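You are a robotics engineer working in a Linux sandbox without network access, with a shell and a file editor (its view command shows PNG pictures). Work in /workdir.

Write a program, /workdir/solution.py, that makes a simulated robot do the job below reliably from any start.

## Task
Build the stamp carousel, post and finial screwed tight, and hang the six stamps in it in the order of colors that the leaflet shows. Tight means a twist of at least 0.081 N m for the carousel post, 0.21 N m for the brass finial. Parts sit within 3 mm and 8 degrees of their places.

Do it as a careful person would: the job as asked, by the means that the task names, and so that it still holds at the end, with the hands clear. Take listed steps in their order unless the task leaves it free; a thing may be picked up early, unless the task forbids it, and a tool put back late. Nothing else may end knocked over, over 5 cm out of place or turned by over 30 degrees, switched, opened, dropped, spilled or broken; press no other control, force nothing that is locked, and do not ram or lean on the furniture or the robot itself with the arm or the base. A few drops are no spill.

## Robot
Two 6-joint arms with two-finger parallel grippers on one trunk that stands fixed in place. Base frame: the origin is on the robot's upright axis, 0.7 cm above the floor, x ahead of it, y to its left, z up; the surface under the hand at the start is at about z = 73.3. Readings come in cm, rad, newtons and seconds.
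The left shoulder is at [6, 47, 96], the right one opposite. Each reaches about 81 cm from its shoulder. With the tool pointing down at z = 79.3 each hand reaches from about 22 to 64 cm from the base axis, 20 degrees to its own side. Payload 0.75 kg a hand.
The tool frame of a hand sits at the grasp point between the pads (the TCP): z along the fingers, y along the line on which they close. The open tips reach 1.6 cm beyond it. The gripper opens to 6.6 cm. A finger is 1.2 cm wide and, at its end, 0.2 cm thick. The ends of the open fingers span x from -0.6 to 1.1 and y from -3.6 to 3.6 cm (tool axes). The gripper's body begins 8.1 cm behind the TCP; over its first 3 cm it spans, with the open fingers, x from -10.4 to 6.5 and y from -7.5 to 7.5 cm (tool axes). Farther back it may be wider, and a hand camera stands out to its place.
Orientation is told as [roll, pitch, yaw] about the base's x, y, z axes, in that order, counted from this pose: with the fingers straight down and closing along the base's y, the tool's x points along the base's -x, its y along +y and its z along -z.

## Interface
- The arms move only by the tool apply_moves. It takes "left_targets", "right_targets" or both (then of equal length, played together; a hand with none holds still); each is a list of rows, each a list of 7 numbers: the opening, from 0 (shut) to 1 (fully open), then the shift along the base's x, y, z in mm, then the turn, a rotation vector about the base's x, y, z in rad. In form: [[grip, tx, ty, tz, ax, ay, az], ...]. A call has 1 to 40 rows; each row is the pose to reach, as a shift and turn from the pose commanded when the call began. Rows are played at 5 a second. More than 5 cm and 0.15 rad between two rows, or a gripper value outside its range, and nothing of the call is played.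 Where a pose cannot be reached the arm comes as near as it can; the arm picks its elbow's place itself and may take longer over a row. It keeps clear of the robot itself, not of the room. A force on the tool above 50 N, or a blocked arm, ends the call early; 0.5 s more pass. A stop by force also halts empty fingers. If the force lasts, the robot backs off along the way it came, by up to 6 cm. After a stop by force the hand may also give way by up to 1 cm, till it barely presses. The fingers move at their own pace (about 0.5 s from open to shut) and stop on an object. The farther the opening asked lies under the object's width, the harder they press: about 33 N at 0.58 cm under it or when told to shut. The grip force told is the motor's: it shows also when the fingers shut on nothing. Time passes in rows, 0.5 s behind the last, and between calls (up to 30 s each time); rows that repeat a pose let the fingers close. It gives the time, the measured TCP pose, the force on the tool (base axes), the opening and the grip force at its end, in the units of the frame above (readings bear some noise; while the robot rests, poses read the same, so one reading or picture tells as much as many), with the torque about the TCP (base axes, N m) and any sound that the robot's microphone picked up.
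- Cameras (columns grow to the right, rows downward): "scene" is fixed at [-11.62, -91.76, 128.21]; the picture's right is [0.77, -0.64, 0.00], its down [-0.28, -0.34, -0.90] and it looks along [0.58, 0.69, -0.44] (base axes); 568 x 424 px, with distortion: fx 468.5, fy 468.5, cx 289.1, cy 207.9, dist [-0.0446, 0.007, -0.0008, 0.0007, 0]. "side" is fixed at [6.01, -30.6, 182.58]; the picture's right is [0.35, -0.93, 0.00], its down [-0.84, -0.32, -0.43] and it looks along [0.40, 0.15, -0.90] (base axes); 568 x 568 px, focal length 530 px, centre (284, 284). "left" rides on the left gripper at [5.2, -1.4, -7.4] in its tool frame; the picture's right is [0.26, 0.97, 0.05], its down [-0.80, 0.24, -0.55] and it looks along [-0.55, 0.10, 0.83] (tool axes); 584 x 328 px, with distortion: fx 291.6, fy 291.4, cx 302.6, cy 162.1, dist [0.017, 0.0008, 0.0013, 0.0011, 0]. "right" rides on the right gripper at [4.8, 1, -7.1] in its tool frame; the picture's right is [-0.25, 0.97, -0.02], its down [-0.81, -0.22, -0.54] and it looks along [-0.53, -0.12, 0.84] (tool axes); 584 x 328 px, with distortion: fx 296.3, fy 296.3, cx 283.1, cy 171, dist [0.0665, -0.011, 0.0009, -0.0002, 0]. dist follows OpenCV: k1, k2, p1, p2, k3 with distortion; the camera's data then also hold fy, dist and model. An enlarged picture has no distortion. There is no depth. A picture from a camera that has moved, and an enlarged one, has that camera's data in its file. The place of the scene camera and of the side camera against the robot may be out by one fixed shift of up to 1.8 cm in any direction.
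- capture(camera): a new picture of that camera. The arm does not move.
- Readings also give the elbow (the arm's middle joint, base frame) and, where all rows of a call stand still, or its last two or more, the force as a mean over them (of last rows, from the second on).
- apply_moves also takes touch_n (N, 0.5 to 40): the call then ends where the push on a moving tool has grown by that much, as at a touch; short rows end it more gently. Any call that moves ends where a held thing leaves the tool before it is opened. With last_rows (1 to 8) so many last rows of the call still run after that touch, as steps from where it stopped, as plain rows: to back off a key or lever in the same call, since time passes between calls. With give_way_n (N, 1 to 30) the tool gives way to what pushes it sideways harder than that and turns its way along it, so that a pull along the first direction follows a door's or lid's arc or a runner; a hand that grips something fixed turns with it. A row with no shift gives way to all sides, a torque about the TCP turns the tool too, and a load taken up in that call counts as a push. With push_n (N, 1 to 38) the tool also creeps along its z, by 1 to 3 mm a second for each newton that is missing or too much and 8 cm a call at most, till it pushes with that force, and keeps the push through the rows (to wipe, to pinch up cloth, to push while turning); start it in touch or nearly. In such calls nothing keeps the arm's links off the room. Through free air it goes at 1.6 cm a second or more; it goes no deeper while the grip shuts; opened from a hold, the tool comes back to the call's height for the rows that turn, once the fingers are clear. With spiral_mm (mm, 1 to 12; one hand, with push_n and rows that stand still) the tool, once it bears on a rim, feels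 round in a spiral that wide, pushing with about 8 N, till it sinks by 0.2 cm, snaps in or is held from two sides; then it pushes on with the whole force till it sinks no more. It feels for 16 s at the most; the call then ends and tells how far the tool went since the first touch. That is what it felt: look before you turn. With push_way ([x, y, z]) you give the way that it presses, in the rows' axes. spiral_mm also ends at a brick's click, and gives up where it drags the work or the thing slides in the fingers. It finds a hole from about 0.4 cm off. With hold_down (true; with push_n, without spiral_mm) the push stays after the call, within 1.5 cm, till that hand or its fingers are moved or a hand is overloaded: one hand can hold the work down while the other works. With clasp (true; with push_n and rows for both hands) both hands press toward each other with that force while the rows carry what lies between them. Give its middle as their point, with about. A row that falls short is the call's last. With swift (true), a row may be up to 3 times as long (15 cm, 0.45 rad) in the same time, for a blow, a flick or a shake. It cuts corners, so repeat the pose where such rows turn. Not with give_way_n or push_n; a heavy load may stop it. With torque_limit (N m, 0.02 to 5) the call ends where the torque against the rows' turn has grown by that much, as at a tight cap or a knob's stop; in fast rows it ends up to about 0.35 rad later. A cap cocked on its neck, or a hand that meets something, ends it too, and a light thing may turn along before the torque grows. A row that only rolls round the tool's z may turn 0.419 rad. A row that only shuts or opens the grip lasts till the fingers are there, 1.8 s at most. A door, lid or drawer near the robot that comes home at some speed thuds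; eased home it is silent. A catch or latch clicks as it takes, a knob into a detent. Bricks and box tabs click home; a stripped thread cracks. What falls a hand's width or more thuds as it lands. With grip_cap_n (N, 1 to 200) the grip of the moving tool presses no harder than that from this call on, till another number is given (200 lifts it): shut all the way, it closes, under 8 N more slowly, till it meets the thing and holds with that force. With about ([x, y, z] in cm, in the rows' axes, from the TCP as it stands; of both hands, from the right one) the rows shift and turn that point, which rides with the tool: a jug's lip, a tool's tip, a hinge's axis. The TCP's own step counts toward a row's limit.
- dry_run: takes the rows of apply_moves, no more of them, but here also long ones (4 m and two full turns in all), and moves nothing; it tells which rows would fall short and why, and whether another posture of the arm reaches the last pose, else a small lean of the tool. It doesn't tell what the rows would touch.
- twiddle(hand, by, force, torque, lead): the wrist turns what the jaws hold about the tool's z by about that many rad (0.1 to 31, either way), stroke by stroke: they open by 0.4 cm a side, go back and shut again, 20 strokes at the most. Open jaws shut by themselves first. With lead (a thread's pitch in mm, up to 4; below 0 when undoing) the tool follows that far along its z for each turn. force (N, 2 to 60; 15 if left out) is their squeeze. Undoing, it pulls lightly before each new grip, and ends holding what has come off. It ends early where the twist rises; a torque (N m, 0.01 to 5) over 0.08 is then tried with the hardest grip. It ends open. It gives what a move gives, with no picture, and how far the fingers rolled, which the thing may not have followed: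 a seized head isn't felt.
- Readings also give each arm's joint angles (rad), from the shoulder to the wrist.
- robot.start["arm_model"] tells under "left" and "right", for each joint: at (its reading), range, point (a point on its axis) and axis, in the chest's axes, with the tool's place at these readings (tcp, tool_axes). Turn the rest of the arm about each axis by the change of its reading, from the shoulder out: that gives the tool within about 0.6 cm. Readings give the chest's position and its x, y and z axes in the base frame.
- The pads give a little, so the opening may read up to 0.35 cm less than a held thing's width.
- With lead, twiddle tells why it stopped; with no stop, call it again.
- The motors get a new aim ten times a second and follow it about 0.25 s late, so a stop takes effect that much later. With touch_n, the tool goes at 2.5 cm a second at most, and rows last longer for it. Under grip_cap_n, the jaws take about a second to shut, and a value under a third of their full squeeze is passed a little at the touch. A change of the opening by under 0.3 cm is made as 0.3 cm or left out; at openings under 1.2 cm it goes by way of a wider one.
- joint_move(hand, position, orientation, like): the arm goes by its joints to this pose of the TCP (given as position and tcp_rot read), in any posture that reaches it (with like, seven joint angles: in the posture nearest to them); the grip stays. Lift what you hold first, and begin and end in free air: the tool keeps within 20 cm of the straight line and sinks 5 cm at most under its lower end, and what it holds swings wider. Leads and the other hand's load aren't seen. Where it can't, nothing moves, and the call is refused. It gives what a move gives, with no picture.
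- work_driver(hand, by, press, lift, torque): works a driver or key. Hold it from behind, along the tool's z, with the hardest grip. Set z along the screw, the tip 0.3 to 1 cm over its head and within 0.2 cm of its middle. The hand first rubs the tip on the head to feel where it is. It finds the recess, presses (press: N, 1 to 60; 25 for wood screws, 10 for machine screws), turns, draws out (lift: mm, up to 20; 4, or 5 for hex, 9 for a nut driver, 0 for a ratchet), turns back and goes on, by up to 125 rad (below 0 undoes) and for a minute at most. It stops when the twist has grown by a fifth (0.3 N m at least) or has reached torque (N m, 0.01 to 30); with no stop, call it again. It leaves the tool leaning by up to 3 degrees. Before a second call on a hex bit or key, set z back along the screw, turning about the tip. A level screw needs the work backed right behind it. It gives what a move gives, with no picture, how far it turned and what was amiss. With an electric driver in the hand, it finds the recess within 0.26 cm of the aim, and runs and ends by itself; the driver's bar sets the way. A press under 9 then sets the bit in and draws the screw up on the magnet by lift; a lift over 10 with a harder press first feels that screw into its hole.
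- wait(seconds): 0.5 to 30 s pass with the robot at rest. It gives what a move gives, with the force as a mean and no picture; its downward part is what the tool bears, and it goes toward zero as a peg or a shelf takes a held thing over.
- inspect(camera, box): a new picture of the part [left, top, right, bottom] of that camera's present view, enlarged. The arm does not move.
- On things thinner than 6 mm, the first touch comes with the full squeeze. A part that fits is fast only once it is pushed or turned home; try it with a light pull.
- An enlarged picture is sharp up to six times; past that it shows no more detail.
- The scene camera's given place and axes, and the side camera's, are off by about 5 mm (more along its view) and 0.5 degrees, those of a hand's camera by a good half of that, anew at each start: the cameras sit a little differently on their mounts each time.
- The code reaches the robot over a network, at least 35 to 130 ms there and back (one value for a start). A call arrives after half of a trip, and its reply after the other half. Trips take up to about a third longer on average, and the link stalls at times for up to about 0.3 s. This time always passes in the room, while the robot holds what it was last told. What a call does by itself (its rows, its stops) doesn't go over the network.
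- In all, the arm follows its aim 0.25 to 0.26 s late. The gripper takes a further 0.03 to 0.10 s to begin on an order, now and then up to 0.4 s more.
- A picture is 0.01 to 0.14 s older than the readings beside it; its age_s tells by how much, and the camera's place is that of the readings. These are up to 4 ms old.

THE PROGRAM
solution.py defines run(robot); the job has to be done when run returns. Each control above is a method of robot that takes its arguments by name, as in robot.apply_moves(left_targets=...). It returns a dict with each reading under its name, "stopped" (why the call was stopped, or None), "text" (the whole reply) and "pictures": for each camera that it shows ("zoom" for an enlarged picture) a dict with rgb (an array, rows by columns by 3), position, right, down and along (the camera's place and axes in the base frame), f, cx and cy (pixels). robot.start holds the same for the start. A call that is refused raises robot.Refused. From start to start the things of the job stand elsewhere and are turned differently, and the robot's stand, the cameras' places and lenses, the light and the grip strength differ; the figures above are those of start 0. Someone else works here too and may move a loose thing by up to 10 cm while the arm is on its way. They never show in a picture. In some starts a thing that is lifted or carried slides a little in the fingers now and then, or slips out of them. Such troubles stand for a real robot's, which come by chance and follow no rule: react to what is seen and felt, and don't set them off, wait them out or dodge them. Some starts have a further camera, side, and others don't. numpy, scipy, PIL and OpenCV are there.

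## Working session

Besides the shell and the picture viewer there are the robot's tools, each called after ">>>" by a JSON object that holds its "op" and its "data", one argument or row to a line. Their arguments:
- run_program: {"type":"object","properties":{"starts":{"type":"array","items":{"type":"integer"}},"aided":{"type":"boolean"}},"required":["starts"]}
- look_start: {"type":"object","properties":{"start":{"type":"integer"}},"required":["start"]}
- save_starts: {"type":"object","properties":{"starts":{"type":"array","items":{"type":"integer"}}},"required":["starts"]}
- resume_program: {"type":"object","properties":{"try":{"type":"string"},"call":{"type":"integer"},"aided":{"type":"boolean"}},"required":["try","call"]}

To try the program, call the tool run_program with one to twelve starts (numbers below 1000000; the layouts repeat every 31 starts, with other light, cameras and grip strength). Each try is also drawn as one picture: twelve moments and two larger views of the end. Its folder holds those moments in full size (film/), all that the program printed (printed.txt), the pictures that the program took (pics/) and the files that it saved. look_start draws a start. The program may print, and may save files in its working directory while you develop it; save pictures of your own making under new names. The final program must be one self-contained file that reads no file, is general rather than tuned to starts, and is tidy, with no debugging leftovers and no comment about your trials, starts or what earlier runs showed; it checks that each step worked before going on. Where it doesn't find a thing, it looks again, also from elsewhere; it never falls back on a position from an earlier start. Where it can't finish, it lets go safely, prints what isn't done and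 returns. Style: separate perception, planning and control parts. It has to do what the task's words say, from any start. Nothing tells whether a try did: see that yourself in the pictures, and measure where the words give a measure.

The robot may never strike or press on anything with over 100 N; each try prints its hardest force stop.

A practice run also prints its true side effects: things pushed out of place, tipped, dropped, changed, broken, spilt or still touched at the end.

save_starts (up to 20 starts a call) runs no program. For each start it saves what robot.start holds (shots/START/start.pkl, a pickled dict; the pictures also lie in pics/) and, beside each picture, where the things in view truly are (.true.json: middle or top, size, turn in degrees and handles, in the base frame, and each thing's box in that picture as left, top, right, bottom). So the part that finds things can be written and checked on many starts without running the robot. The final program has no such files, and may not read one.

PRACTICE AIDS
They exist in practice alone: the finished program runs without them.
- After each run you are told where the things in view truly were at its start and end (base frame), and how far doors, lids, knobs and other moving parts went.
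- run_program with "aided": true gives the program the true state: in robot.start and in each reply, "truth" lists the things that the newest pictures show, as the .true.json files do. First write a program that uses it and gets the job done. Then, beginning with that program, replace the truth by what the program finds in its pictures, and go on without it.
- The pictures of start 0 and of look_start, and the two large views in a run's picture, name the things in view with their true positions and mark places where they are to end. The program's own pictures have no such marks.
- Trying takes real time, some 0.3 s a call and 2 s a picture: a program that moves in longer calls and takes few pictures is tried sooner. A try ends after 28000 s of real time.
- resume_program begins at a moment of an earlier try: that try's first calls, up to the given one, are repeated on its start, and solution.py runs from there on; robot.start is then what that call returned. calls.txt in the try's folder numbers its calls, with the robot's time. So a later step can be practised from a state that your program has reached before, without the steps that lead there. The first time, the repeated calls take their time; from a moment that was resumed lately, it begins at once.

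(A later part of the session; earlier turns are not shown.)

>>> {"op": "run_program", "data": {
  "starts": [22,24,25,26,27,28,29,45,35,36],
  "aided": true
}}

```text
start 22: the program ran to its end; ended at 1076 s after 791 calls; force stops 0; side effects: none; picture: runs/041_start22/film.png
truly, at the start (base frame, cm): carousel foot middle [39.4, -8.9, 74.8], turned -21.0 degrees; stamp holder disc middle [44.8, -29.2, 74.7], turned 71.0 degrees; red office stamp middle [48.5, 20.5, 77.2], turned 174.0 degrees; yellow office stamp middle [44.9, 40.8, 77.2], turned -24.0 degrees; green office stamp middle [47.8, 32.5, 77.2], turned 109.0 degrees; blue office stamp middle [26.6, 17.3, 76.6], turned 30.0 degrees; white office stamp middle [28.9, 30.5, 77.2], turned -99.0 degrees; black office stamp middle [56.7, 30.2, 76.6], turned -41.0 degrees; carousel post middle [33.2, -24.4, 80.1], turned -112.0 degrees; brass finial middle [27.8, -28.0, 74.9], turned 130.0 degrees; stamp board middle [39.9, 31.7, 73.6], turned -94.0 degrees; carousel board middle [40.0, -34.0, 74.1], turned -87.0 degrees; carousel leaflet middle [69.1, -3.4, 86.6], turned -91.0 degrees
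truly, at the end (base frame, cm): carousel foot middle [30.5, -6.5, 74.8], turned -62.0 degrees; stamp holder disc middle [30.6, -6.4, 86.7], turned 90.0 degrees; red office stamp middle [26.2, -8.9, 85.2], turned 120.0 degrees; yellow office stamp middle [30.5, -11.5, 85.2], turned 0.0 degrees; green office stamp middle [35.0, -9.0, 85.2], turned -120.0 degrees; blue office stamp middle [35.0, -3.9, 85.2], turned 120.0 degrees; white office stamp middle [30.5, -1.3, 85.2], turned -1.0 degrees; black office stamp middle [26.2, -3.9, 85.2], turned -121.0 degrees; carousel post middle [30.5, -6.5, 81.9], turned -153.0 degrees; brass finial middle [30.5, -6.5, 88.4], turned -147.0 degrees; carousel board middle [40.0, -34.0, 74.1], turned -87.0 degrees; stamp board middle [39.9, 31.7, 73.6], turned -94.0 degrees
left: [] worst mm/yaw/tilt [1.1 1.  0. ] order [1 1 1 1 1]

start 24: the program ran to its end; ended at 1244 s after 903 calls; force stops 0; side effects: none; picture: runs/041_start24/film.png
truly, at the start (base frame, cm): carousel foot middle [43.7, -8.1, 75.1], turned -143.0 degrees; stamp holder disc middle [40.3, -48.4, 75.0], turned 17.0 degrees; red office stamp middle [28.1, 17.6, 76.8], turned -179.0 degrees; yellow office stamp middle [45.3, 20.9, 77.4], turned -92.0 degrees; green office stamp middle [53.1, 35.5, 76.8], turned -8.0 degrees; blue office stamp middle [58.5, 27.4, 76.8], turned -179.0 degrees; white office stamp middle [29.4, 24.1, 76.8], turned -65.0 degrees; black office stamp middle [33.2, 35.8, 76.8], turned 122.0 degrees; carousel post middle [34.2, -37.1, 80.3], turned -46.0 degrees; brass finial middle [50.8, -28.8, 75.1], turned -78.0 degrees; stamp board middle [43.5, 20.5, 73.9], turned -86.0 degrees; carousel leaflet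 middle [71.0, -6.4, 86.9], turned -87.0 degrees; carousel board middle [43.1, -41.6, 74.3], turned -80.0 degrees
truly, at the end (base frame, cm): carousel foot middle [34.7, -7.3, 75.1], turned -155.0 degrees; stamp holder disc middle [34.7, -7.3, 86.6], turned 53.0 degrees; red office stamp middle [31.7, -11.2, 85.2], turned 142.0 degrees; yellow office stamp middle [36.6, -11.9, 85.2], turned 24.0 degrees; green office stamp middle [39.6, -7.9, 85.2], turned -98.0 degrees; blue office stamp middle [37.7, -3.3, 85.2], turned 144.0 degrees; white office stamp middle [32.7, -2.8, 85.2], turned -157.0 degrees; black office stamp middle [29.8, -6.7, 85.2], turned -96.0 degrees; carousel post middle [34.7, -7.3, 82.0], turned -97.0 degrees; brass finial middle [34.7, -7.3, 88.3], turned -44.0 degrees; carousel board middle [43.1, -41.6, 74.3], turned -80.0 degrees; stamp board middle [43.5, 20.5, 73.9], turned -86.0 degrees
left: [] worst mm/yaw/tilt [1. 1. 0.] order [1 1 1 1 1]

start 25: the program ran to its end; ended at 1409 s after 1004 calls; force stops 0; side effects: none; picture: runs/041_start25/film.png
truly, at the start (base frame, cm): carousel foot middle [53.0, -9.1, 74.7], turned -156.0 degrees; stamp holder disc middle [51.1, -30.2, 74.6], turned 89.0 degrees; red office stamp middle [61.3, 29.2, 77.1], turned -170.0 degrees; yellow office stamp middle [47.5, 29.7, 77.1], turned -61.0 degrees; green office stamp middle [55.9, 26.7, 77.1], turned 8.0 degrees; blue office stamp middle [62.7, 10.1, 77.1], turned 120.0 degrees; white office stamp middle [44.1, 9.7, 77.1], turned -160.0 degrees; black office stamp middle [56.6, 10.0, 77.1], turned -141.0 degrees; carousel post middle [34.5, -35.1, 80.3], turned -106.0 degrees; brass finial middle [53.3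, -50.6, 74.8], turned -166.0 degrees; carousel board middle [45.3, -43.0, 73.9], turned -81.0 degrees
truly, at the end (base frame, cm): carousel foot middle [39.0, -7.6, 74.7], turned -177.0 degrees; stamp holder disc middle [38.9, -7.6, 87.1], turned 75.0 degrees; red office stamp middle [37.5, -12.8, 85.6], turned 159.0 degrees; yellow office stamp middle [42.7, -11.4, 85.6], turned -137.0 degrees; green office stamp middle [44.1, -6.2, 85.6], turned -68.0 degrees; blue office stamp middle [40.4, -2.4, 85.6], turned 164.0 degrees; white office stamp middle [35.3, -3.9, 85.6], turned -136.0 degrees; black office stamp middle [33.8, -8.9, 85.6], turned -75.0 degrees; carousel post middle [39.0, -7.6, 82.1], turned -118.0 degrees; brass finial middle [39.0, -7.6, 88.9], turned -32.0 degrees; carousel board middle [45.3, -43.0, 73.9], turned -81.0 degrees
Trouble the finial is not where it was seen
left: [] worst mm/yaw/tilt [1.6 7.  0. ] order [1 1 1 1 1]

start 26: the program ran to its end; ended at 1102 s after 762 calls; force stops 0; side effects: none; picture: runs/041_start26/film.png
truly, at the start (base frame, cm): carousel foot middle [51.8, -23.3, 74.9], turned 119.0 degrees; stamp holder disc middle [59.9, -59.5, 74.8], turned -146.0 degrees; red office stamp middle [36.7, 7.8, 77.2], turned 120.0 degrees; yellow office stamp middle [47.7, 4.9, 77.2], turned -103.0 degrees; green office stamp middle [55.9, 24.2, 76.7], turned -94.0 degrees; blue office stamp middle [43.2, 22.4, 77.2], turned -170.0 degrees; white office stamp middle [27.1, 23.9, 76.7], turned 95.0 degrees; black office stamp middle [52.5, 4.9, 77.2], turned 153.0 degrees; carousel post middle [42.6, -43.5, 80.2], turned -27.0 degrees; brass finial middle [32.3, -42.6, 74.3], turned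 80.0 degrees; stamp board middle [43.0, 15.2, 73.7], turned -86.0 degrees; carousel leaflet middle [74.6, -17.2, 86.6], turned -87.0 degrees; carousel board middle [49.9, -50.1, 74.1], turned -91.0 degrees
truly, at the end (base frame, cm): carousel foot middle [34.8, -7.2, 74.9], turned 112.0 degrees; stamp holder disc middle [34.7, -7.2, 86.7], turned -96.0 degrees; red office stamp middle [34.3, -12.2, 85.3], turned 174.0 degrees; yellow office stamp middle [38.8, -10.2, 85.3], turned -125.0 degrees; green office stamp middle [39.4, -5.0, 85.3], turned 113.0 degrees; blue office stamp middle [35.2, -2.1, 85.3], turned 175.0 degrees; white office stamp middle [30.6, -4.2, 85.3], turned 54.0 degrees; black office stamp middle [30.1, -9.2, 85.3], turned 113.0 degrees; carousel post middle [34.8, -7.2, 82.0], turned -97.0 degrees; brass finial middle [34.8, -7.2, 88.5], turned 10.0 degrees; carousel board middle [49.9, -50.1, 74.1], turned -91.0 degrees
left: [] worst mm/yaw/tilt [1.7 1.  0. ] order [1 1 1 1 1]

start 27: the program ran to its end; ended at 1313 s after 910 calls; force stops 0; side effects: none; picture: runs/041_start27/film.png
truly, at the start (base frame, cm): carousel foot middle [48.4, -7.5, 75.2], turned 160.0 degrees; stamp holder disc middle [46.3, -50.8, 75.1], turned -87.0 degrees; red office stamp middle [62.7, 10.2, 76.9], turned -108.0 degrees; yellow office stamp middle [41.3, 13.8, 77.5], turned -88.0 degrees; green office stamp middle [36.6, 28.1, 77.5], turned 108.0 degrees; blue office stamp middle [48.8, 13.1, 77.5], turned 84.0 degrees; white office stamp middle [63.2, 24.2, 76.9], turned 81.0 degrees; black office stamp middle [38.5, 22.1, 77.5], turned 7.0 degrees; carousel post middle [34.5, -32.5, 80.4], turned 155.0 degrees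; brass finial middle [41.6, -32.3, 75.2], turned -138.0 degrees; stamp board middle [46.1, 21.3, 74.0], turned -68.0 degrees; carousel board middle [41.1, -41.6, 74.4], turned -110.0 degrees
truly, at the end (base frame, cm): carousel foot middle [35.0, -7.8, 75.2], turned 149.0 degrees; stamp holder disc middle [35.0, -7.8, 86.8], turned -40.0 degrees; red office stamp middle [34.1, -12.6, 85.4], turned 169.0 degrees; yellow office stamp middle [38.8, -11.0, 85.4], turned -131.0 degrees; green office stamp middle [39.7, -6.1, 85.4], turned -71.0 degrees; blue office stamp middle [35.9, -2.9, 85.4], turned -10.0 degrees; white office stamp middle [31.3, -4.6, 85.4], turned 49.0 degrees; black office stamp middle [30.3, -9.4, 85.4], turned -72.0 degrees; carousel post middle [35.0, -7.8, 82.1], turned 56.0 degrees; brass finial middle [35.0, -7.8, 88.5], turned -145.0 degrees; carousel board middle [41.1, -41.6, 74.4], turned -110.0 degrees; stamp board middle [46.1, 21.3, 74.0], turned -68.0 degrees
left: [] worst mm/yaw/tilt [1.1 2.  0. ] order [1 1 1 1 1]

start 28: the program ran to its end; ended at 1462 s after 984 calls; force stops 0; side effects: none; picture: runs/041_start28/film.png
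truly, at the start (base frame, cm): carousel foot middle [42.6, -6.9, 75.3], turned -163.0 degrees; stamp holder disc middle [46.2, -29.6, 75.1], turned -121.0 degrees; red office stamp middle [41.7, 40.9, 74.9], turned -175.0 degrees; yellow office stamp middle [40.1, 10.0, 77.2], turned -25.0 degrees; green office stamp middle [45.2, 31.6, 77.8], turned -42.0 degrees; blue office stamp middle [30.3, 28.4, 77.8], turned -2.0 degrees; white office stamp middle [58.0, 13.8, 77.2], turned 60.0 degrees; black office stamp middle [42.7, 14.9, 77.8], turned -168.0 degrees; carousel post middle [28.9, -33.1, 81.1], turned 22.0 degrees; brass finial middle [47.8, -46.8, 75.3], turned 125.0 degrees; stamp board middle [39.9, 24.7, 73.9], turned -96.0 degrees; carousel board middle [42.0, -37.6, 74.4], turned -69.0 degrees; carousel leaflet middle [71.8, -6.7, 86.9], turned -89.0 degrees
truly, at the end (base frame, cm): carousel foot middle [34.2, -6.4, 75.3], turned -165.0 degrees; stamp holder disc middle [34.2, -6.4, 88.2], turned -101.0 degrees; red office stamp middle [33.2, -11.8, 86.7], turned -11.0 degrees; yellow office stamp middle [38.4, -10.0, 86.7], turned 49.0 degrees; green office stamp middle [39.5, -4.6, 86.7], turned 110.0 degrees; blue office stamp middle [35.3, -1.0, 86.7], turned 169.0 degrees; white office stamp middle [30.1, -2.8, 86.7], turned 49.0 degrees; black office stamp middle [29.0, -8.2, 86.7], turned -72.0 degrees; carousel post middle [34.2, -6.4, 83.0], turned 169.0 degrees; brass finial middle [34.2, -6.4, 90.1], turned 45.0 degrees; carousel board middle [42.0, -37.6, 74.4], turned -69.0 degrees; stamp board middle [39.9, 24.7, 73.9], turned -96.0 degrees
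Trouble the right arm stopped: stopped in row 6 (right hand): the held thing left the tool; the commanded pose is now the measured one
Trouble the right arm stopped: stopped in row 6 (right hand): the held thing left the tool; the commanded pose is now the measured one
left: [] worst mm/yaw/tilt [0.8 1.  0. ] order [1 1 1 1 1]

start 29: the program ran to its end; ended at 1633 s after 1218 calls; force stops 0; side effects: none; picture: runs/041_start29/film.png
truly, at the start (base frame, cm): carousel foot middle [40.2, -6.2, 75.5], turned 174.0 degrees; stamp holder disc middle [45.7, -31.9, 75.2], turned -127.0 degrees; white office stamp middle [32.9, 30.0, 77.8], turned -52.0 degrees; yellow office stamp middle [27.8, 20.4, 77.8], turned -147.0 degrees; green office stamp middle [29.2, 6.4, 77.2], turned -72.0 degrees; blue office stamp middle [26.8, 30.7, 77.8], turned -68.0 degrees; red office stamp middle [40.0, 9.9, 77.8], turned 6.0 degrees; black office stamp middle [19.5, 18.6, 77.2], turned -145.0 degrees; carousel post middle [37.3, -38.4, 80.5], turned -105.0 degrees; brass finial middle [32.1, -54.3, 75.5], turned 109.0 degrees; carousel leaflet middle [63.5, -7.3, 87.3], turned -86.0 degrees; stamp board middle [36.5, 20.9, 74.3], turned -88.0 degrees; carousel board middle [42.3, -47.0, 74.7], turned -87.0 degrees
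truly, at the end (base frame, cm): carousel foot middle [28.3, -8.6, 75.5], turned 143.0 degrees; stamp holder disc middle [28.3, -8.6, 86.7], turned -103.0 degrees; white office stamp middle [27.3, -13.3, 85.3], turned -12.0 degrees; yellow office stamp middle [32.0, -12.0, 85.3], turned -134.0 degrees; green office stamp middle [32.9, -7.2, 85.3], turned -72.0 degrees; blue office stamp middle [29.4, -4.0, 85.3], turned -13.0 degrees; red office stamp middle [24.8, -5.3, 85.3], turned 47.0 degrees; black office stamp middle [23.8, -10.0, 85.3], turned -73.0 degrees; carousel post middle [28.3, -8.6, 82.2], turned -160.0 degrees; brass finial middle [28.3, -8.6, 88.3], turned 38.0 degrees; carousel board middle [42.3, -47.0, 74.7], turned -87.0 degrees; stamp board middle [36.5, 20.9, 74.3], turned -88.0 degrees
left: [] worst mm/yaw/tilt [2.5 1.  0. ] order [1 1 1 1 1]

start 45: the program ran to its end; ended at 1241 s after 877 calls; force stops 0; side effects: none; picture: runs/041_start45/film.png
truly, at the start (base frame, cm): carousel foot middle [43.9, -3.1, 75.5], turned 140.0 degrees; stamp holder disc middle [50.5, -51.8, 75.3], turned -122.0 degrees; red office stamp middle [53.9, 10.3, 77.4], turned 173.0 degrees; yellow office stamp middle [31.2, 36.1, 77.4], turned 75.0 degrees; green office stamp middle [52.2, 38.7, 78.0], turned 14.0 degrees; blue office stamp middle [31.5, 24.8, 77.4], turned -82.0 degrees; white office stamp middle [59.3, 30.8, 78.0], turned -116.0 degrees; black office stamp middle [44.8, 12.0, 77.4], turned 3.0 degrees; carousel post middle [36.2, -30.6, 81.2], turned -138.0 degrees; brass finial middle [39.0, -26.2, 75.2], turned 174.0 degrees; stamp board middle [48.8, 30.0, 74.1], turned -101.0 degrees; carousel board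 middle [44.6, -39.8, 74.6], turned -83.0 degrees; carousel leaflet middle [75.7, -4.4, 87.1], turned -88.0 degrees
truly, at the end (base frame, cm): carousel foot middle [37.2, -7.5, 75.5], turned 134.0 degrees; stamp holder disc middle [37.2, -7.6, 88.3], turned -67.0 degrees; red office stamp middle [33.9, -12.0, 86.8], turned 142.0 degrees; yellow office stamp middle [39.3, -12.6, 86.8], turned -157.0 degrees; green office stamp middle [42.8, -8.3, 86.8], turned -99.0 degrees; blue office stamp middle [40.6, -3.2, 86.8], turned -37.0 degrees; white office stamp middle [35.2, -2.5, 86.8], turned -157.0 degrees; black office stamp middle [31.8, -6.8, 86.8], turned -97.0 degrees; carousel post middle [37.2, -7.5, 83.2], turned -160.0 degrees; brass finial middle [37.2, -7.5, 90.2], turned -150.0 degrees; carousel board middle [44.7, -39.7, 74.6], turned -83.0 degrees; stamp board middle [48.8, 30.0, 74.1], turned -101.0 degrees
Trouble the finial is not where it was seen
left: [] worst mm/yaw/tilt [1.7 2.  0. ] order [1 1 1 1 1]

start 35: the program ran to its end; ended at 1073 s after 737 calls; force stops 0; side effects: none; picture: runs/041_start35/film.png
truly, at the start (base frame, cm): carousel foot middle [46.1, -9.4, 76.1], turned 108.0 degrees; stamp holder disc middle [46.1, -43.6, 75.9], turned 42.0 degrees; white office stamp middle [49.8, 17.0, 78.5], turned 34.0 degrees; yellow office stamp middle [30.0, 26.6, 78.5], turned -141.0 degrees; green office stamp middle [42.1, 11.6, 78.5], turned -73.0 degrees; blue office stamp middle [48.5, 26.6, 78.5], turned 177.0 degrees; red office stamp middle [42.7, 19.1, 78.5], turned -30.0 degrees; black office stamp middle [27.9, 19.5, 78.5], turned -1.0 degrees; carousel post middle [32.1, -32.2, 81.5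], turned 63.0 degrees; brass finial middle [34.9, -39.9, 76.1], turned -29.0 degrees; stamp board middle [39.4, 22.0, 74.8], turned -50.0 degrees; carousel leaflet middle [69.4, -7.9, 87.8], turned -89.0 degrees; carousel board middle [38.9, -42.8, 75.3], turned -101.0 degrees
truly, at the end (base frame, cm): carousel foot middle [31.9, -5.7, 76.1], turned 89.0 degrees; stamp holder disc middle [31.8, -5.7, 88.2], turned 86.0 degrees; white office stamp middle [31.5, -10.9, 86.7], turned -2.0 degrees; yellow office stamp middle [36.2, -8.5, 86.7], turned 57.0 degrees; green office stamp middle [36.5, -3.3, 86.7], turned -63.0 degrees; blue office stamp middle [32.2, -0.5, 86.7], turned 177.0 degrees; red office stamp middle [27.5, -2.8, 86.7], turned -124.0 degrees; black office stamp middle [27.2, -7.9, 86.7], turned -64.0 degrees; carousel post middle [31.9, -5.7, 83.3], turned 140.0 degrees; brass finial middle [31.9, -5.7, 90.0], turned 9.0 degrees; carousel board middle [38.9, -42.8, 75.3], turned -101.0 degrees; stamp board middle [39.4, 22.0, 74.8], turned -50.0 degrees
left: [] worst mm/yaw/tilt [1.5 2.  0. ] order [1 1 1 1 1]

start 36: the program ran to its end; ended at 1787 s after 1313 calls; force stops 0; side effects: none; picture: runs/041_start36/film.png
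truly, at the start (base frame, cm): carousel foot middle [47.0, -15.5, 76.4], turned 84.0 degrees; stamp holder disc middle [55.7, -47.9, 76.2], turned 174.0 degrees; red office stamp middle [56.0, 7.5, 78.2], turned -15.0 degrees; yellow office stamp middle [32.9, 8.4, 78.8], turned -173.0 degrees; green office stamp middle [45.7, 9.6, 78.8], turned 113.0 degrees; blue office stamp middle [28.0, 22.0, 76.0], turned -79.0 degrees; white office stamp middle [44.7, 15.0, 78.8], turned -136.0 degrees; black office stamp middle [41.8, -2.6, 76.0], turned -3.0 degrees; carousel post middle [39.0, -37.0, 82.0], turned 51.0 degrees; brass finial middle [43.0, -35.1, 76.4], turned -43.0 degrees; stamp board middle [42.8, 12.7, 75.1], turned -91.0 degrees; carousel board middle [47.6, -44.5, 75.5], turned -84.0 degrees
truly, at the end (base frame, cm): carousel foot middle [35.1, -14.3, 76.4], turned 72.0 degrees; stamp holder disc middle [35.1, -14.2, 88.9], turned -168.0 degrees; red office stamp middle [33.4, -19.4, 87.4], turned -19.0 degrees; yellow office stamp middle [38.7, -18.3, 87.4], turned -138.0 degrees; green office stamp middle [40.4, -13.2, 87.4], turned 102.0 degrees; blue office stamp middle [36.7, -9.1, 87.4], turned -19.0 degrees; white office stamp middle [31.5, -10.3, 87.4], turned -138.0 degrees; black office stamp middle [29.8, -15.3, 87.4], turned -76.0 degrees; carousel post middle [35.1, -14.3, 83.9], turned 41.0 degrees; brass finial middle [35.1, -14.3, 90.8], turned -27.0 degrees; carousel board middle [47.5, -44.5, 75.5], turned -84.0 degrees
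Trouble the black stamp is not where it was seen
Trouble the blue stamp does not sit well
left: [] worst mm/yaw/tilt [1.3 2.  0. ] order [1 1 1 1 1]
```

```bash
cd /workdir/dev && wc -l src/*.py && cat build.sh && cat h2.py && cat h_log.py
```

```text
    39 src/00_head.py
   163 src/10_geom.py
   173 src/15_shapes.py
   212 src/20_views.py
   199 src/25_fit.py
    65 src/30_leaflet.py
   385 src/35_scene.py
    79 src/40_plan.py
    47 src/42_viewpoints.py
   270 src/44_transfers.py
   201 src/50_arm.py
   215 src/55_hand.py
   259 src/60_skills.py
   203 src/70_job.py
  2510 total
#!/bin/bash
# usage: build.sh [extra files appended]
cd /workdir/dev; cat src/*.py "$@" > /workdir/solution.py; python3 -m py_compile /workdir/solution.py && wc -l /workdir/solution.py

def truthgap(t):
    x=TRUTH.get(LONG.get(t.name))
    return x and 'vsT %s Tyaw %d tilt %d'%(((t.middle-x['centre'])*10).round().astype(int),x['yaw'],x['tilt'])
def brief(*ns): return ' '.join('%s%s/%d/%d'%(n[:3],TRUTH[LONG[n]]['centre'],TRUTH[LONG[n]]['yaw'],TRUTH[LONG[n]]['tilt']) for n in ns if LONG[n] in TRUTH)
def hook(cls,name,after=None,before=None):
    f=getattr(cls,name)
    def g(*a,**k):
        b=before and before(*a,**k);r=f(*a,**k)
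        if after: after(r,b,*a,**k)
        return r
    g.__name__=name;setattr(cls,name,g)
def _fit(r,b,f,*a):
    if f.count>100:
        log('   fit q%.2f s%.1f'%(f.quality,f.seen),show(f.thing),'d',((f.thing.middle-b)*10).round(1),truthgap(f.thing));f.views[-1].__dict__.setdefault('fits',[]).append(f.thing.at(f.thing.pose.copy()))
hook(Fit,'solve',_fit,lambda f,*a:f.thing.middle)
hook(Calibration,'solve',lambda r,b,c:log('cal %.2f'%c.misfit,c.point,*[np.r_[np.degrees(e.values[:6]),e.values[6:9]*10].round(1) for e in c.errors]))
hook(Survey,'run',lambda r,b,s,*a,**k:log('SURVEY missing',r,'table %.1f s %s'%(s.scene.table,s.scene.scale),*['\n      %s %s'%(show(t),truthgap(t)) for t in s.scene.things.values()]))
hook(Search,'accept',lambda r,b,s,fits,*a:log('   accept',len(r),fits and fits[0].thing.kind,np.array(sorted([f.evidence for f in fits])[::-1][:9])))
hook(Transfer,'first_hop',lambda h,b,*a:log('HOP',h.name,h.side,'tilt %d cost %.1f'%(180-np.degrees(lean(h.grasp)),h.cost),h.goal[:3,3],h.final))
hook(Hand,'go',lambda r,b,h,q:log('   go',h.arm.side,q,((h.arm.pose-h.arm.kinematics.forward(q))[:3,3]*10).round(1)))
hook(Hand,'move',lambda r,b,h,P,*a,**k:log('   move err',((h.arm.pose-P)[:3,3]*10).round(1),state(h.arm)))
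hook(Hand,'look',lambda r,b,h,*a:h.load and log('   in hand',h.load.level(GRIPS[h.load.kind].height),np.degrees(h.load.pose[:3,2]).round(1),'w',h.arm.opening))
hook(Hand,'shut_on',lambda r,b,h,t,*a:log('   shut %.2f'%(h.arm.opening-GRIPS[t.kind].width*t.scale),state(h.arm)))
hook(Arm,'settle',lambda r,b,a,P,*x,**k:log('   settle',r,NCALL[0]-b,((a.pose-P)[:3,3]*10).round(1)),lambda *a,**k:NCALL[0])
hook(Arm,'bear',lambda r,b,a,F:log('   bear',F,'moved',((a.pose[:3,3]-b)*10).round(1),state(a)),lambda a,F:a.pose[:3,3])
TW=[]
hook(Arm,'twist',lambda r,b,a,n=1:(not TW or TW[-1][0]!=NCALL[0]) and TW.append((NCALL[0],'%d%s'%(r*100,'*'*(n>1)))))
def _tw(r,b,s,*a,**k): log('   turn',r,'moved',((s.arm.pose[:3,3]-b)*10).round(1),' '.join(x[1] for x in TW),s.arm.read('ft_force'),brief('foot',s.name));TW.clear()
for _n in('_turn','_tighten'): hook(Screwing,_n,_tw,lambda s,*a,**k:s.arm.pose[:3,3])
hook(Screwing,'_look_at_both',lambda r,b,s,*a:log('   MOUTH',((s.hand.held.level(0)-s.scene.stud_top(s.name))*10).round(1),brief('foot',s.name)))
def _sits(r,b,s,name,number,*x):
    t=s.things[name];p=t.at(s.seat_for(t,number));S=s.seat(number);log('   SITS',r,((t.level(4.3)-p.level(4.3))@S[:3,:3]*10).round(1),np.degrees(rotation_vector(t.pose@inverse(p.pose))).round(1),trueseat(name,s.scale))
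def trueseat(n,sc):
    if LONG[n] not in TRUTH: return ''
    d,t=TRUTH[LONG['disc']],TRUTH[LONG[n]];v=np.array(t['centre'])-d['centre'];a=np.degrees(azimuth(v));da=wrap(a-d['yaw'],60)
    return 'TRUE tan %.1f rad %.1f dz %.1f yaw %.0f tilt %d'%(-np.radians(da)*52,(norm(v[:2])-5.2*sc)*10,v[2],wrap(t['yaw']-(a-da)-90,180),t['tilt'])
hook(Scene,'sits_well',_sits)
def _ti(self,*a): Exception.__init__(self,*a);log('TROUBLE',*a)
Trouble.__init__=_ti
def _ck(job,step,*a):
    job.arms[0].link.call('wait',seconds=.5);log('STEP',job.steps[0][0],'cpu %d'%time.process_time());dump((job,TRUTH),'ck_%d.pkl'%NCALL[0])
hook(Job,'insist',None,_ck)
def _att(action,*a):
    try: action(*a)
    except Trouble as t: print('Trouble',t);return False
    except Exception: log('Error',traceback.format_exc());print('ERR');return False
    return True
Job.attempt=staticmethod(_att)
def verdict(job):
    if not TRUTH or not job.scene: return ''
    job.arms[0].link.call('capture',camera='scene');sc=job.scene.scale;d=TRUTH[LONG['disc']];E=[];A=[]
    listing=[NAMES[t['name']] for t in CALLS[-1][3].get('truth',[]) if 'office' in t['name']]
    for n in listing:
        t=TRUTH[LONG[n]];v=np.array(t['centre'])-d['centre'];a=np.degrees(azimuth(v));da=wrap(a-d['yaw'],60);A.append(a)
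        E.append([np.hypot(np.radians(da)*52,(norm(v[:2])-5.2*sc)*10),abs(wrap(t['yaw']-(a-da)-90,180)),t['tilt']])
    s='worst mm/yaw/tilt %s order %s'%(np.max(E,axis=0).round(1),(np.diff(A)%360/60).round().astype(int));log('VERDICT',s);return s
def run(robot):
    try:
        f=open('/workdir/dev/resume.txt').read().strip()
        if f:
            job,T=undump('/workdir/runs/'+f);TRUTH.update(T);l=job.arms[0].link;l.robot=robot;l.readings=robot.start;NCALL[0]=int(f[:-4].split('_')[-1])
        else: job=Job(robot)
        r=job.run();log('END',r);print('left:',r,verdict(job))
    except Exception: log(traceback.format_exc());print('ERR')
    dump(VIEWS,'views.pkl');dump(({a:b for a,b in robot.start.items() if a!='pictures'},CALLS),'calls.pkl')

# ---- development harness
import pickle,time,sys,os,traceback
cv2.setNumThreads(1)
np.set_printoptions(precision=2,suppress=True,linewidth=200)
_LOG=None;TRUTH={};VIEWS=[];CALLS=[];NCALL=[0]
def log(*a):
    global _LOG
    if _LOG is None: _LOG=open('log.txt','w')
    print('[%d]'%NCALL[0],*a,file=_LOG,flush=True)
_call=Link.call
_std=('_position','_tcp_rot','_ft_force','_mean force','_moment','_gripper_width','_finger_force','_joint angles','_elbow')
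def _logged(self,name,**k):
    NCALL[0]+=1
    r=_call(self,name,**k)
    CALLS.append((NCALL[0],name,k,{a:b for a,b in r.items() if a not in('pictures','text')}))
    TRUTH.update({t['name']:t for t in r.get('truth',[])})
    x={a:b for a,b in r.items() if b is not None and not a.endswith(_std) and a not in('text','clock','truth','pictures','taken','chest position','chest axes','stops so far') and 'allow a turn' not in a and 'stopped in' not in a and name!='inspect'}
    if x: log('   reply',name,{a:b for a,b in k.items() if 'targets' not in a},x)
    return r
Link.call=_logged
_view0=Arm._view
def _v(self,p):
    v=_view0(self,p);v.number=NCALL[0];v.side=self.side;VIEWS.append(v);return v
Arm._view=_v
def state(a): return '%s p%s lean%s F%s M%s w%.2f g%.0f'%(a.side,a.pose[:3,3],np.degrees(a.pose[:2,2]),a.read('ft_force'),a.read('moment'),a.opening,a.read('finger_force'))
NAMES={'carousel foot':'foot','carousel post':'post','stamp holder disc':'disc','brass finial':'finial',**{c+' office stamp':c for c in COLOURS}}
LONG={v:k for k,v in NAMES.items()}
def tr(n): t=TRUTH.get(LONG[n]);return t and 'TRUE %s %s yaw %s tilt %s z %s'%(n,t['centre'],t['yaw'],t['tilt'],t['foot_top_z'])
def show(t): return '%s p%s lean%s yaw%.0f s%.3f'%(t.name,t.pose[:3,3],np.degrees(t.pose[:2,2]),np.degrees(azimuth(t.pose[:3,0])),t.scale)
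def _mod(): sys.modules.setdefault(__name__,type(sys)(__name__)).__dict__.update(globals())
def dump(o,f): _mod();pickle.dump(o,open(f,'wb'))
def undump(f): _mod();return pickle.load(open(f,'rb'))
Link.__getstate__=lambda s:{'robot':None}
Thing.__getstate__=lambda s:(s.name,s.scale,s.pose)
Thing.__setstate__=lambda s,x:s.__init__(*x)
```

```bash
cd /workdir/dev && cat src/70_job.py
```

```text
# ======================================================================================
# The job
# ======================================================================================

class Job:
    """The steps of the leaflet, each tried again after a fresh look round if it goes wrong."""

    TRIES = 7

    def __init__(self, robot):
        link = Link(robot)
        self.arms = [Arm(link, side) for side in SIDES]
        self.hands = {arm.side: Hand(arm) for arm in self.arms}
        self.hands["left"].partner, self.hands["right"].partner = self.hands["right"], self.hands["left"]
        self.scene = self.order = self.site = self.first_seat = self.screwing = None
        self.readings = itertools.count()
        self.steps = [("read the leaflet", "leaflet", self.read), ("get the foot into reach", "foot", self.set_foot),
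                      ("screw the post tight", "post", self.screw_on), ("put the disc on", "disc", self.put_on),
                      ("screw the finial tight", "finial", self.screw_on)]

    def run(self):
        """Does the steps, and goes on with the other stamps if one can't be hung. Returns the steps not done."""
        failed = []
        while self.steps:
            title, name, step = self.steps[0]
            if not self.insist(step, name):
                if failed or name not in COLOURS:
                    break
                failed.append(title)
            self.steps.pop(0)
        if self.scene and not any(self.attempt(self.clear_hands) for _ in range(3)):
            failed.append("get the hands clear")
        return failed + [title for title, _, _ in self.steps]

    @staticmethod
    def attempt(action, *arguments):
        """Whether the action ran to its end."""
        try:
            action(*arguments)
        except Exception as trouble:
            print(f"{type(trouble).__name__}: {trouble}.")
            return False
        return True

    def insist(self, step, name):
        for arm in self.arms:
            arm.tried.clear()
        return any(self.attempt(self.try_step, step, name, number) for number in range(self.TRIES))

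    def try_step(self, step, name, number):
        if self.scene and (number or name not in self.scene.things):
            self.clear_hands()
            self.look_round([name], number)
        step(name)

    def clear_hands(self):
        for hand in self.hands.values():
            hand.withdraw()

    @staticmethod
    def tour(arm, postures):
        """Pictures from postures high over the table."""
        views = []
        for posture in postures:
            if arm.sweep(np.linspace(arm.posture, posture, 30)[1:]):
                raise Trouble(f"the {arm.side} arm is held up")
            views.append(arm.look())
        arm.sweep(np.linspace(arm.posture, rest_posture(arm), 30)[1:])
        return views

    def read(self, _):
        """Calibrates the arms on the leaflet and reads the order of the colours."""
        for arm in self.arms:
            arm.glide(shifted(arm.pose, (arm.kinematics.shoulder[2] + 10 - arm.pose[2, 3]) * UP), 1.0)
            self.tour(arm, [])
        views, attempt = [], next(self.readings)
        for arm in self.arms:
            views += self.tour(arm, leaflet_postures(arm, attempt))
        calibration = Calibration(views, [arm.errors for arm in self.arms]).solve()
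        self.order, leaflet = read_leaflet(calibration)
        self.scene = Scene(leaflet)
        for hand in self.hands.values():
            hand.scene = self.scene
        self.steps += [(f"hang the {colour} stamp", colour, self.hang) for colour in self.order]
        self.steps.append(("look the carousel over", "disc", self.look_over))

    def look_round(self, needed, number):
        """Finds everything anew; looks from more places, and for odd poses, if something is lost or in doubt."""
        scene, views = self.scene, []
        doubtful = number > 1 or (number and any(name not in scene.things for name in needed))
        for turn in range(3):
            for hand in self.hands.values():
                hand.open(FULL_OPENING)
                for posture in survey_postures(hand.arm, max(number - 1, 0) + turn):
                    if hand.planner().allows(posture, Planner.MARGIN):
                        hand.go(posture)
                        views.append(hand.look())
                hand.rest()
            missing = Survey(scene, views).run(thorough=doubtful or turn > 0)
            if not missing:
                break
        if set(missing) & {"foot", *needed}:
            raise Trouble("not found: " + ", ".join(str(Thing(name)) for name in missing))
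        scene.first_views = scene.first_views or views

    def fetch(self, name, poses, shifts):
        """Gets a thing into a hand that can take it to one of these poses. Returns the hand and the pose."""
        for _ in range(6):
            hop = Transfer(self.scene, self.arms, self.scene.things[name]).first_hop(poses, shifts)
            hand = self.hands[hop.side]
            try:
                hand.pick(hop)
            except Surprise:
                hand.withdraw()
                continue
            hand.arm.tried.append(hop.goal @ hop.grasp)
            if hop.final:
                return hand, hop.goal
            hand.put_down(hop.goal)
        raise Trouble(f"no good grip on {Thing(name)} was found")

    def set_foot(self, name):
        """Slides the foot to where the arms can build on it."""
        for _ in range(3):
            foot = self.scene.things[name]
            if self.site is None or norm(self.site - foot.level(0)) > 2.5:
                self.site = building_site(self.scene, self.arms)
            way = self.site - foot.level(0)
            if norm(way) < 2.5:
                return
            hop = Transfer(self.scene, self.arms, foot, stud_grasps(foot, way), tight=True).best_grasp([way / 2, way])
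            self.hands[hop.side].slide_foot(hop, self.site)
        raise Trouble("the foot does not come into reach")

    def screw_on(self, name):
        if name in self.scene.mounted:
            self.screwing.return_to_work()
        else:
            if name == "post":
                self.set_foot("foot")
            self.screwing = Screwing(self.fetch(name, all_round(self.scene.stud_top(name)), [4 * UP])[0], name)
            self.screwing.start()
        hand = self.screwing.hand
        self.screwing.finish()
        hand.back_off()
        if name == "post":
            measure_post(hand)
        else:
            self.scene.measure_carousel([hand.look()], 0.6)

    def put_on(self, name):
        if name not in self.scene.mounted:
            hand, goal = self.fetch(name, all_round(self.scene.things["post"].level(POST_SHOULDER)), [5.5 * UP])
            hand.travel(hand.tool_for(shifted(goal, 5.5 * UP)))
            find_post(hand)
            lower_disc(hand)

    def hang(self, colour):
        scene = self.scene
        stamps = [scene.things[name].middle for name in COLOURS if name in scene.things and name not in scene.mounted]
        shoulder = min((arm.kinematics.shoulder for arm in self.arms), key=lambda point: norm(stamps - point).sum())
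        if self.first_seat is None:     # the far seats are filled first, while no stamps hang in the way
            self.first_seat = max(range(6), key=lambda number: norm(scene.seat(number + 1)[:3, 3] - shoulder))
        number = self.first_seat + self.order.index(colour)
        try:
            hand = self.get_to_slot(colour, number)
        except OutOfReach:
            angle = azimuth(scene.seat(number + 1)[:3, 1]) - azimuth(shoulder - scene.things["disc"].middle)
            if np.cos(angle) > 0.8:
                raise
            self.screwing.turn_carousel(angle % (2 * np.pi))
            hand = self.get_to_slot(colour, number)
        Hanging(hand, number).let_down()

    def get_to_slot(self, colour, number):
        """Returns a hand that holds the stamp before its slot, or in it."""
        seat = self.scene.seat(number)
        if self.scene.is_in_slot(colour, number):
            hop = Transfer(self.scene, self.arms, self.scene.things[colour]).best_grasp(Hanging.way_out(seat))
            hand = self.hands[hop.side]
            hand.approach(hop)
            hand.seize(colour)
            hand.move(shifted(hand.arm.pose, 0.5 * UP), 0.1, touching=True)
        else:
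            hand, goal = self.fetch(colour, [seat, turned(seat, np.pi * UP)], Hanging.way_out(seat))
            Hanging(hand, number).bring(goal)
        return hand

    def look_over(self, _):
        """Looks at the hung stamps once more; one that has been upset is to be hung anew."""
        hand, scene = self.screwing.hand, self.scene
        hand.open(FULL_OPENING)
        views = views_all_round(hand, "finial", HOVER)
        for number, colour in enumerate(self.order, self.first_seat):
            if colour in scene.mounted:
                scene.review(colour, number, views)
                if colour not in scene.mounted:
                    self.steps.append((f"hang the {colour} stamp anew", colour, self.hang))


def run(robot):
    left_over = Job(robot).run()
    print("Not done: " + "; ".join(left_over) + "." if left_over else "The carousel is built and the stamps hang in it.")
```

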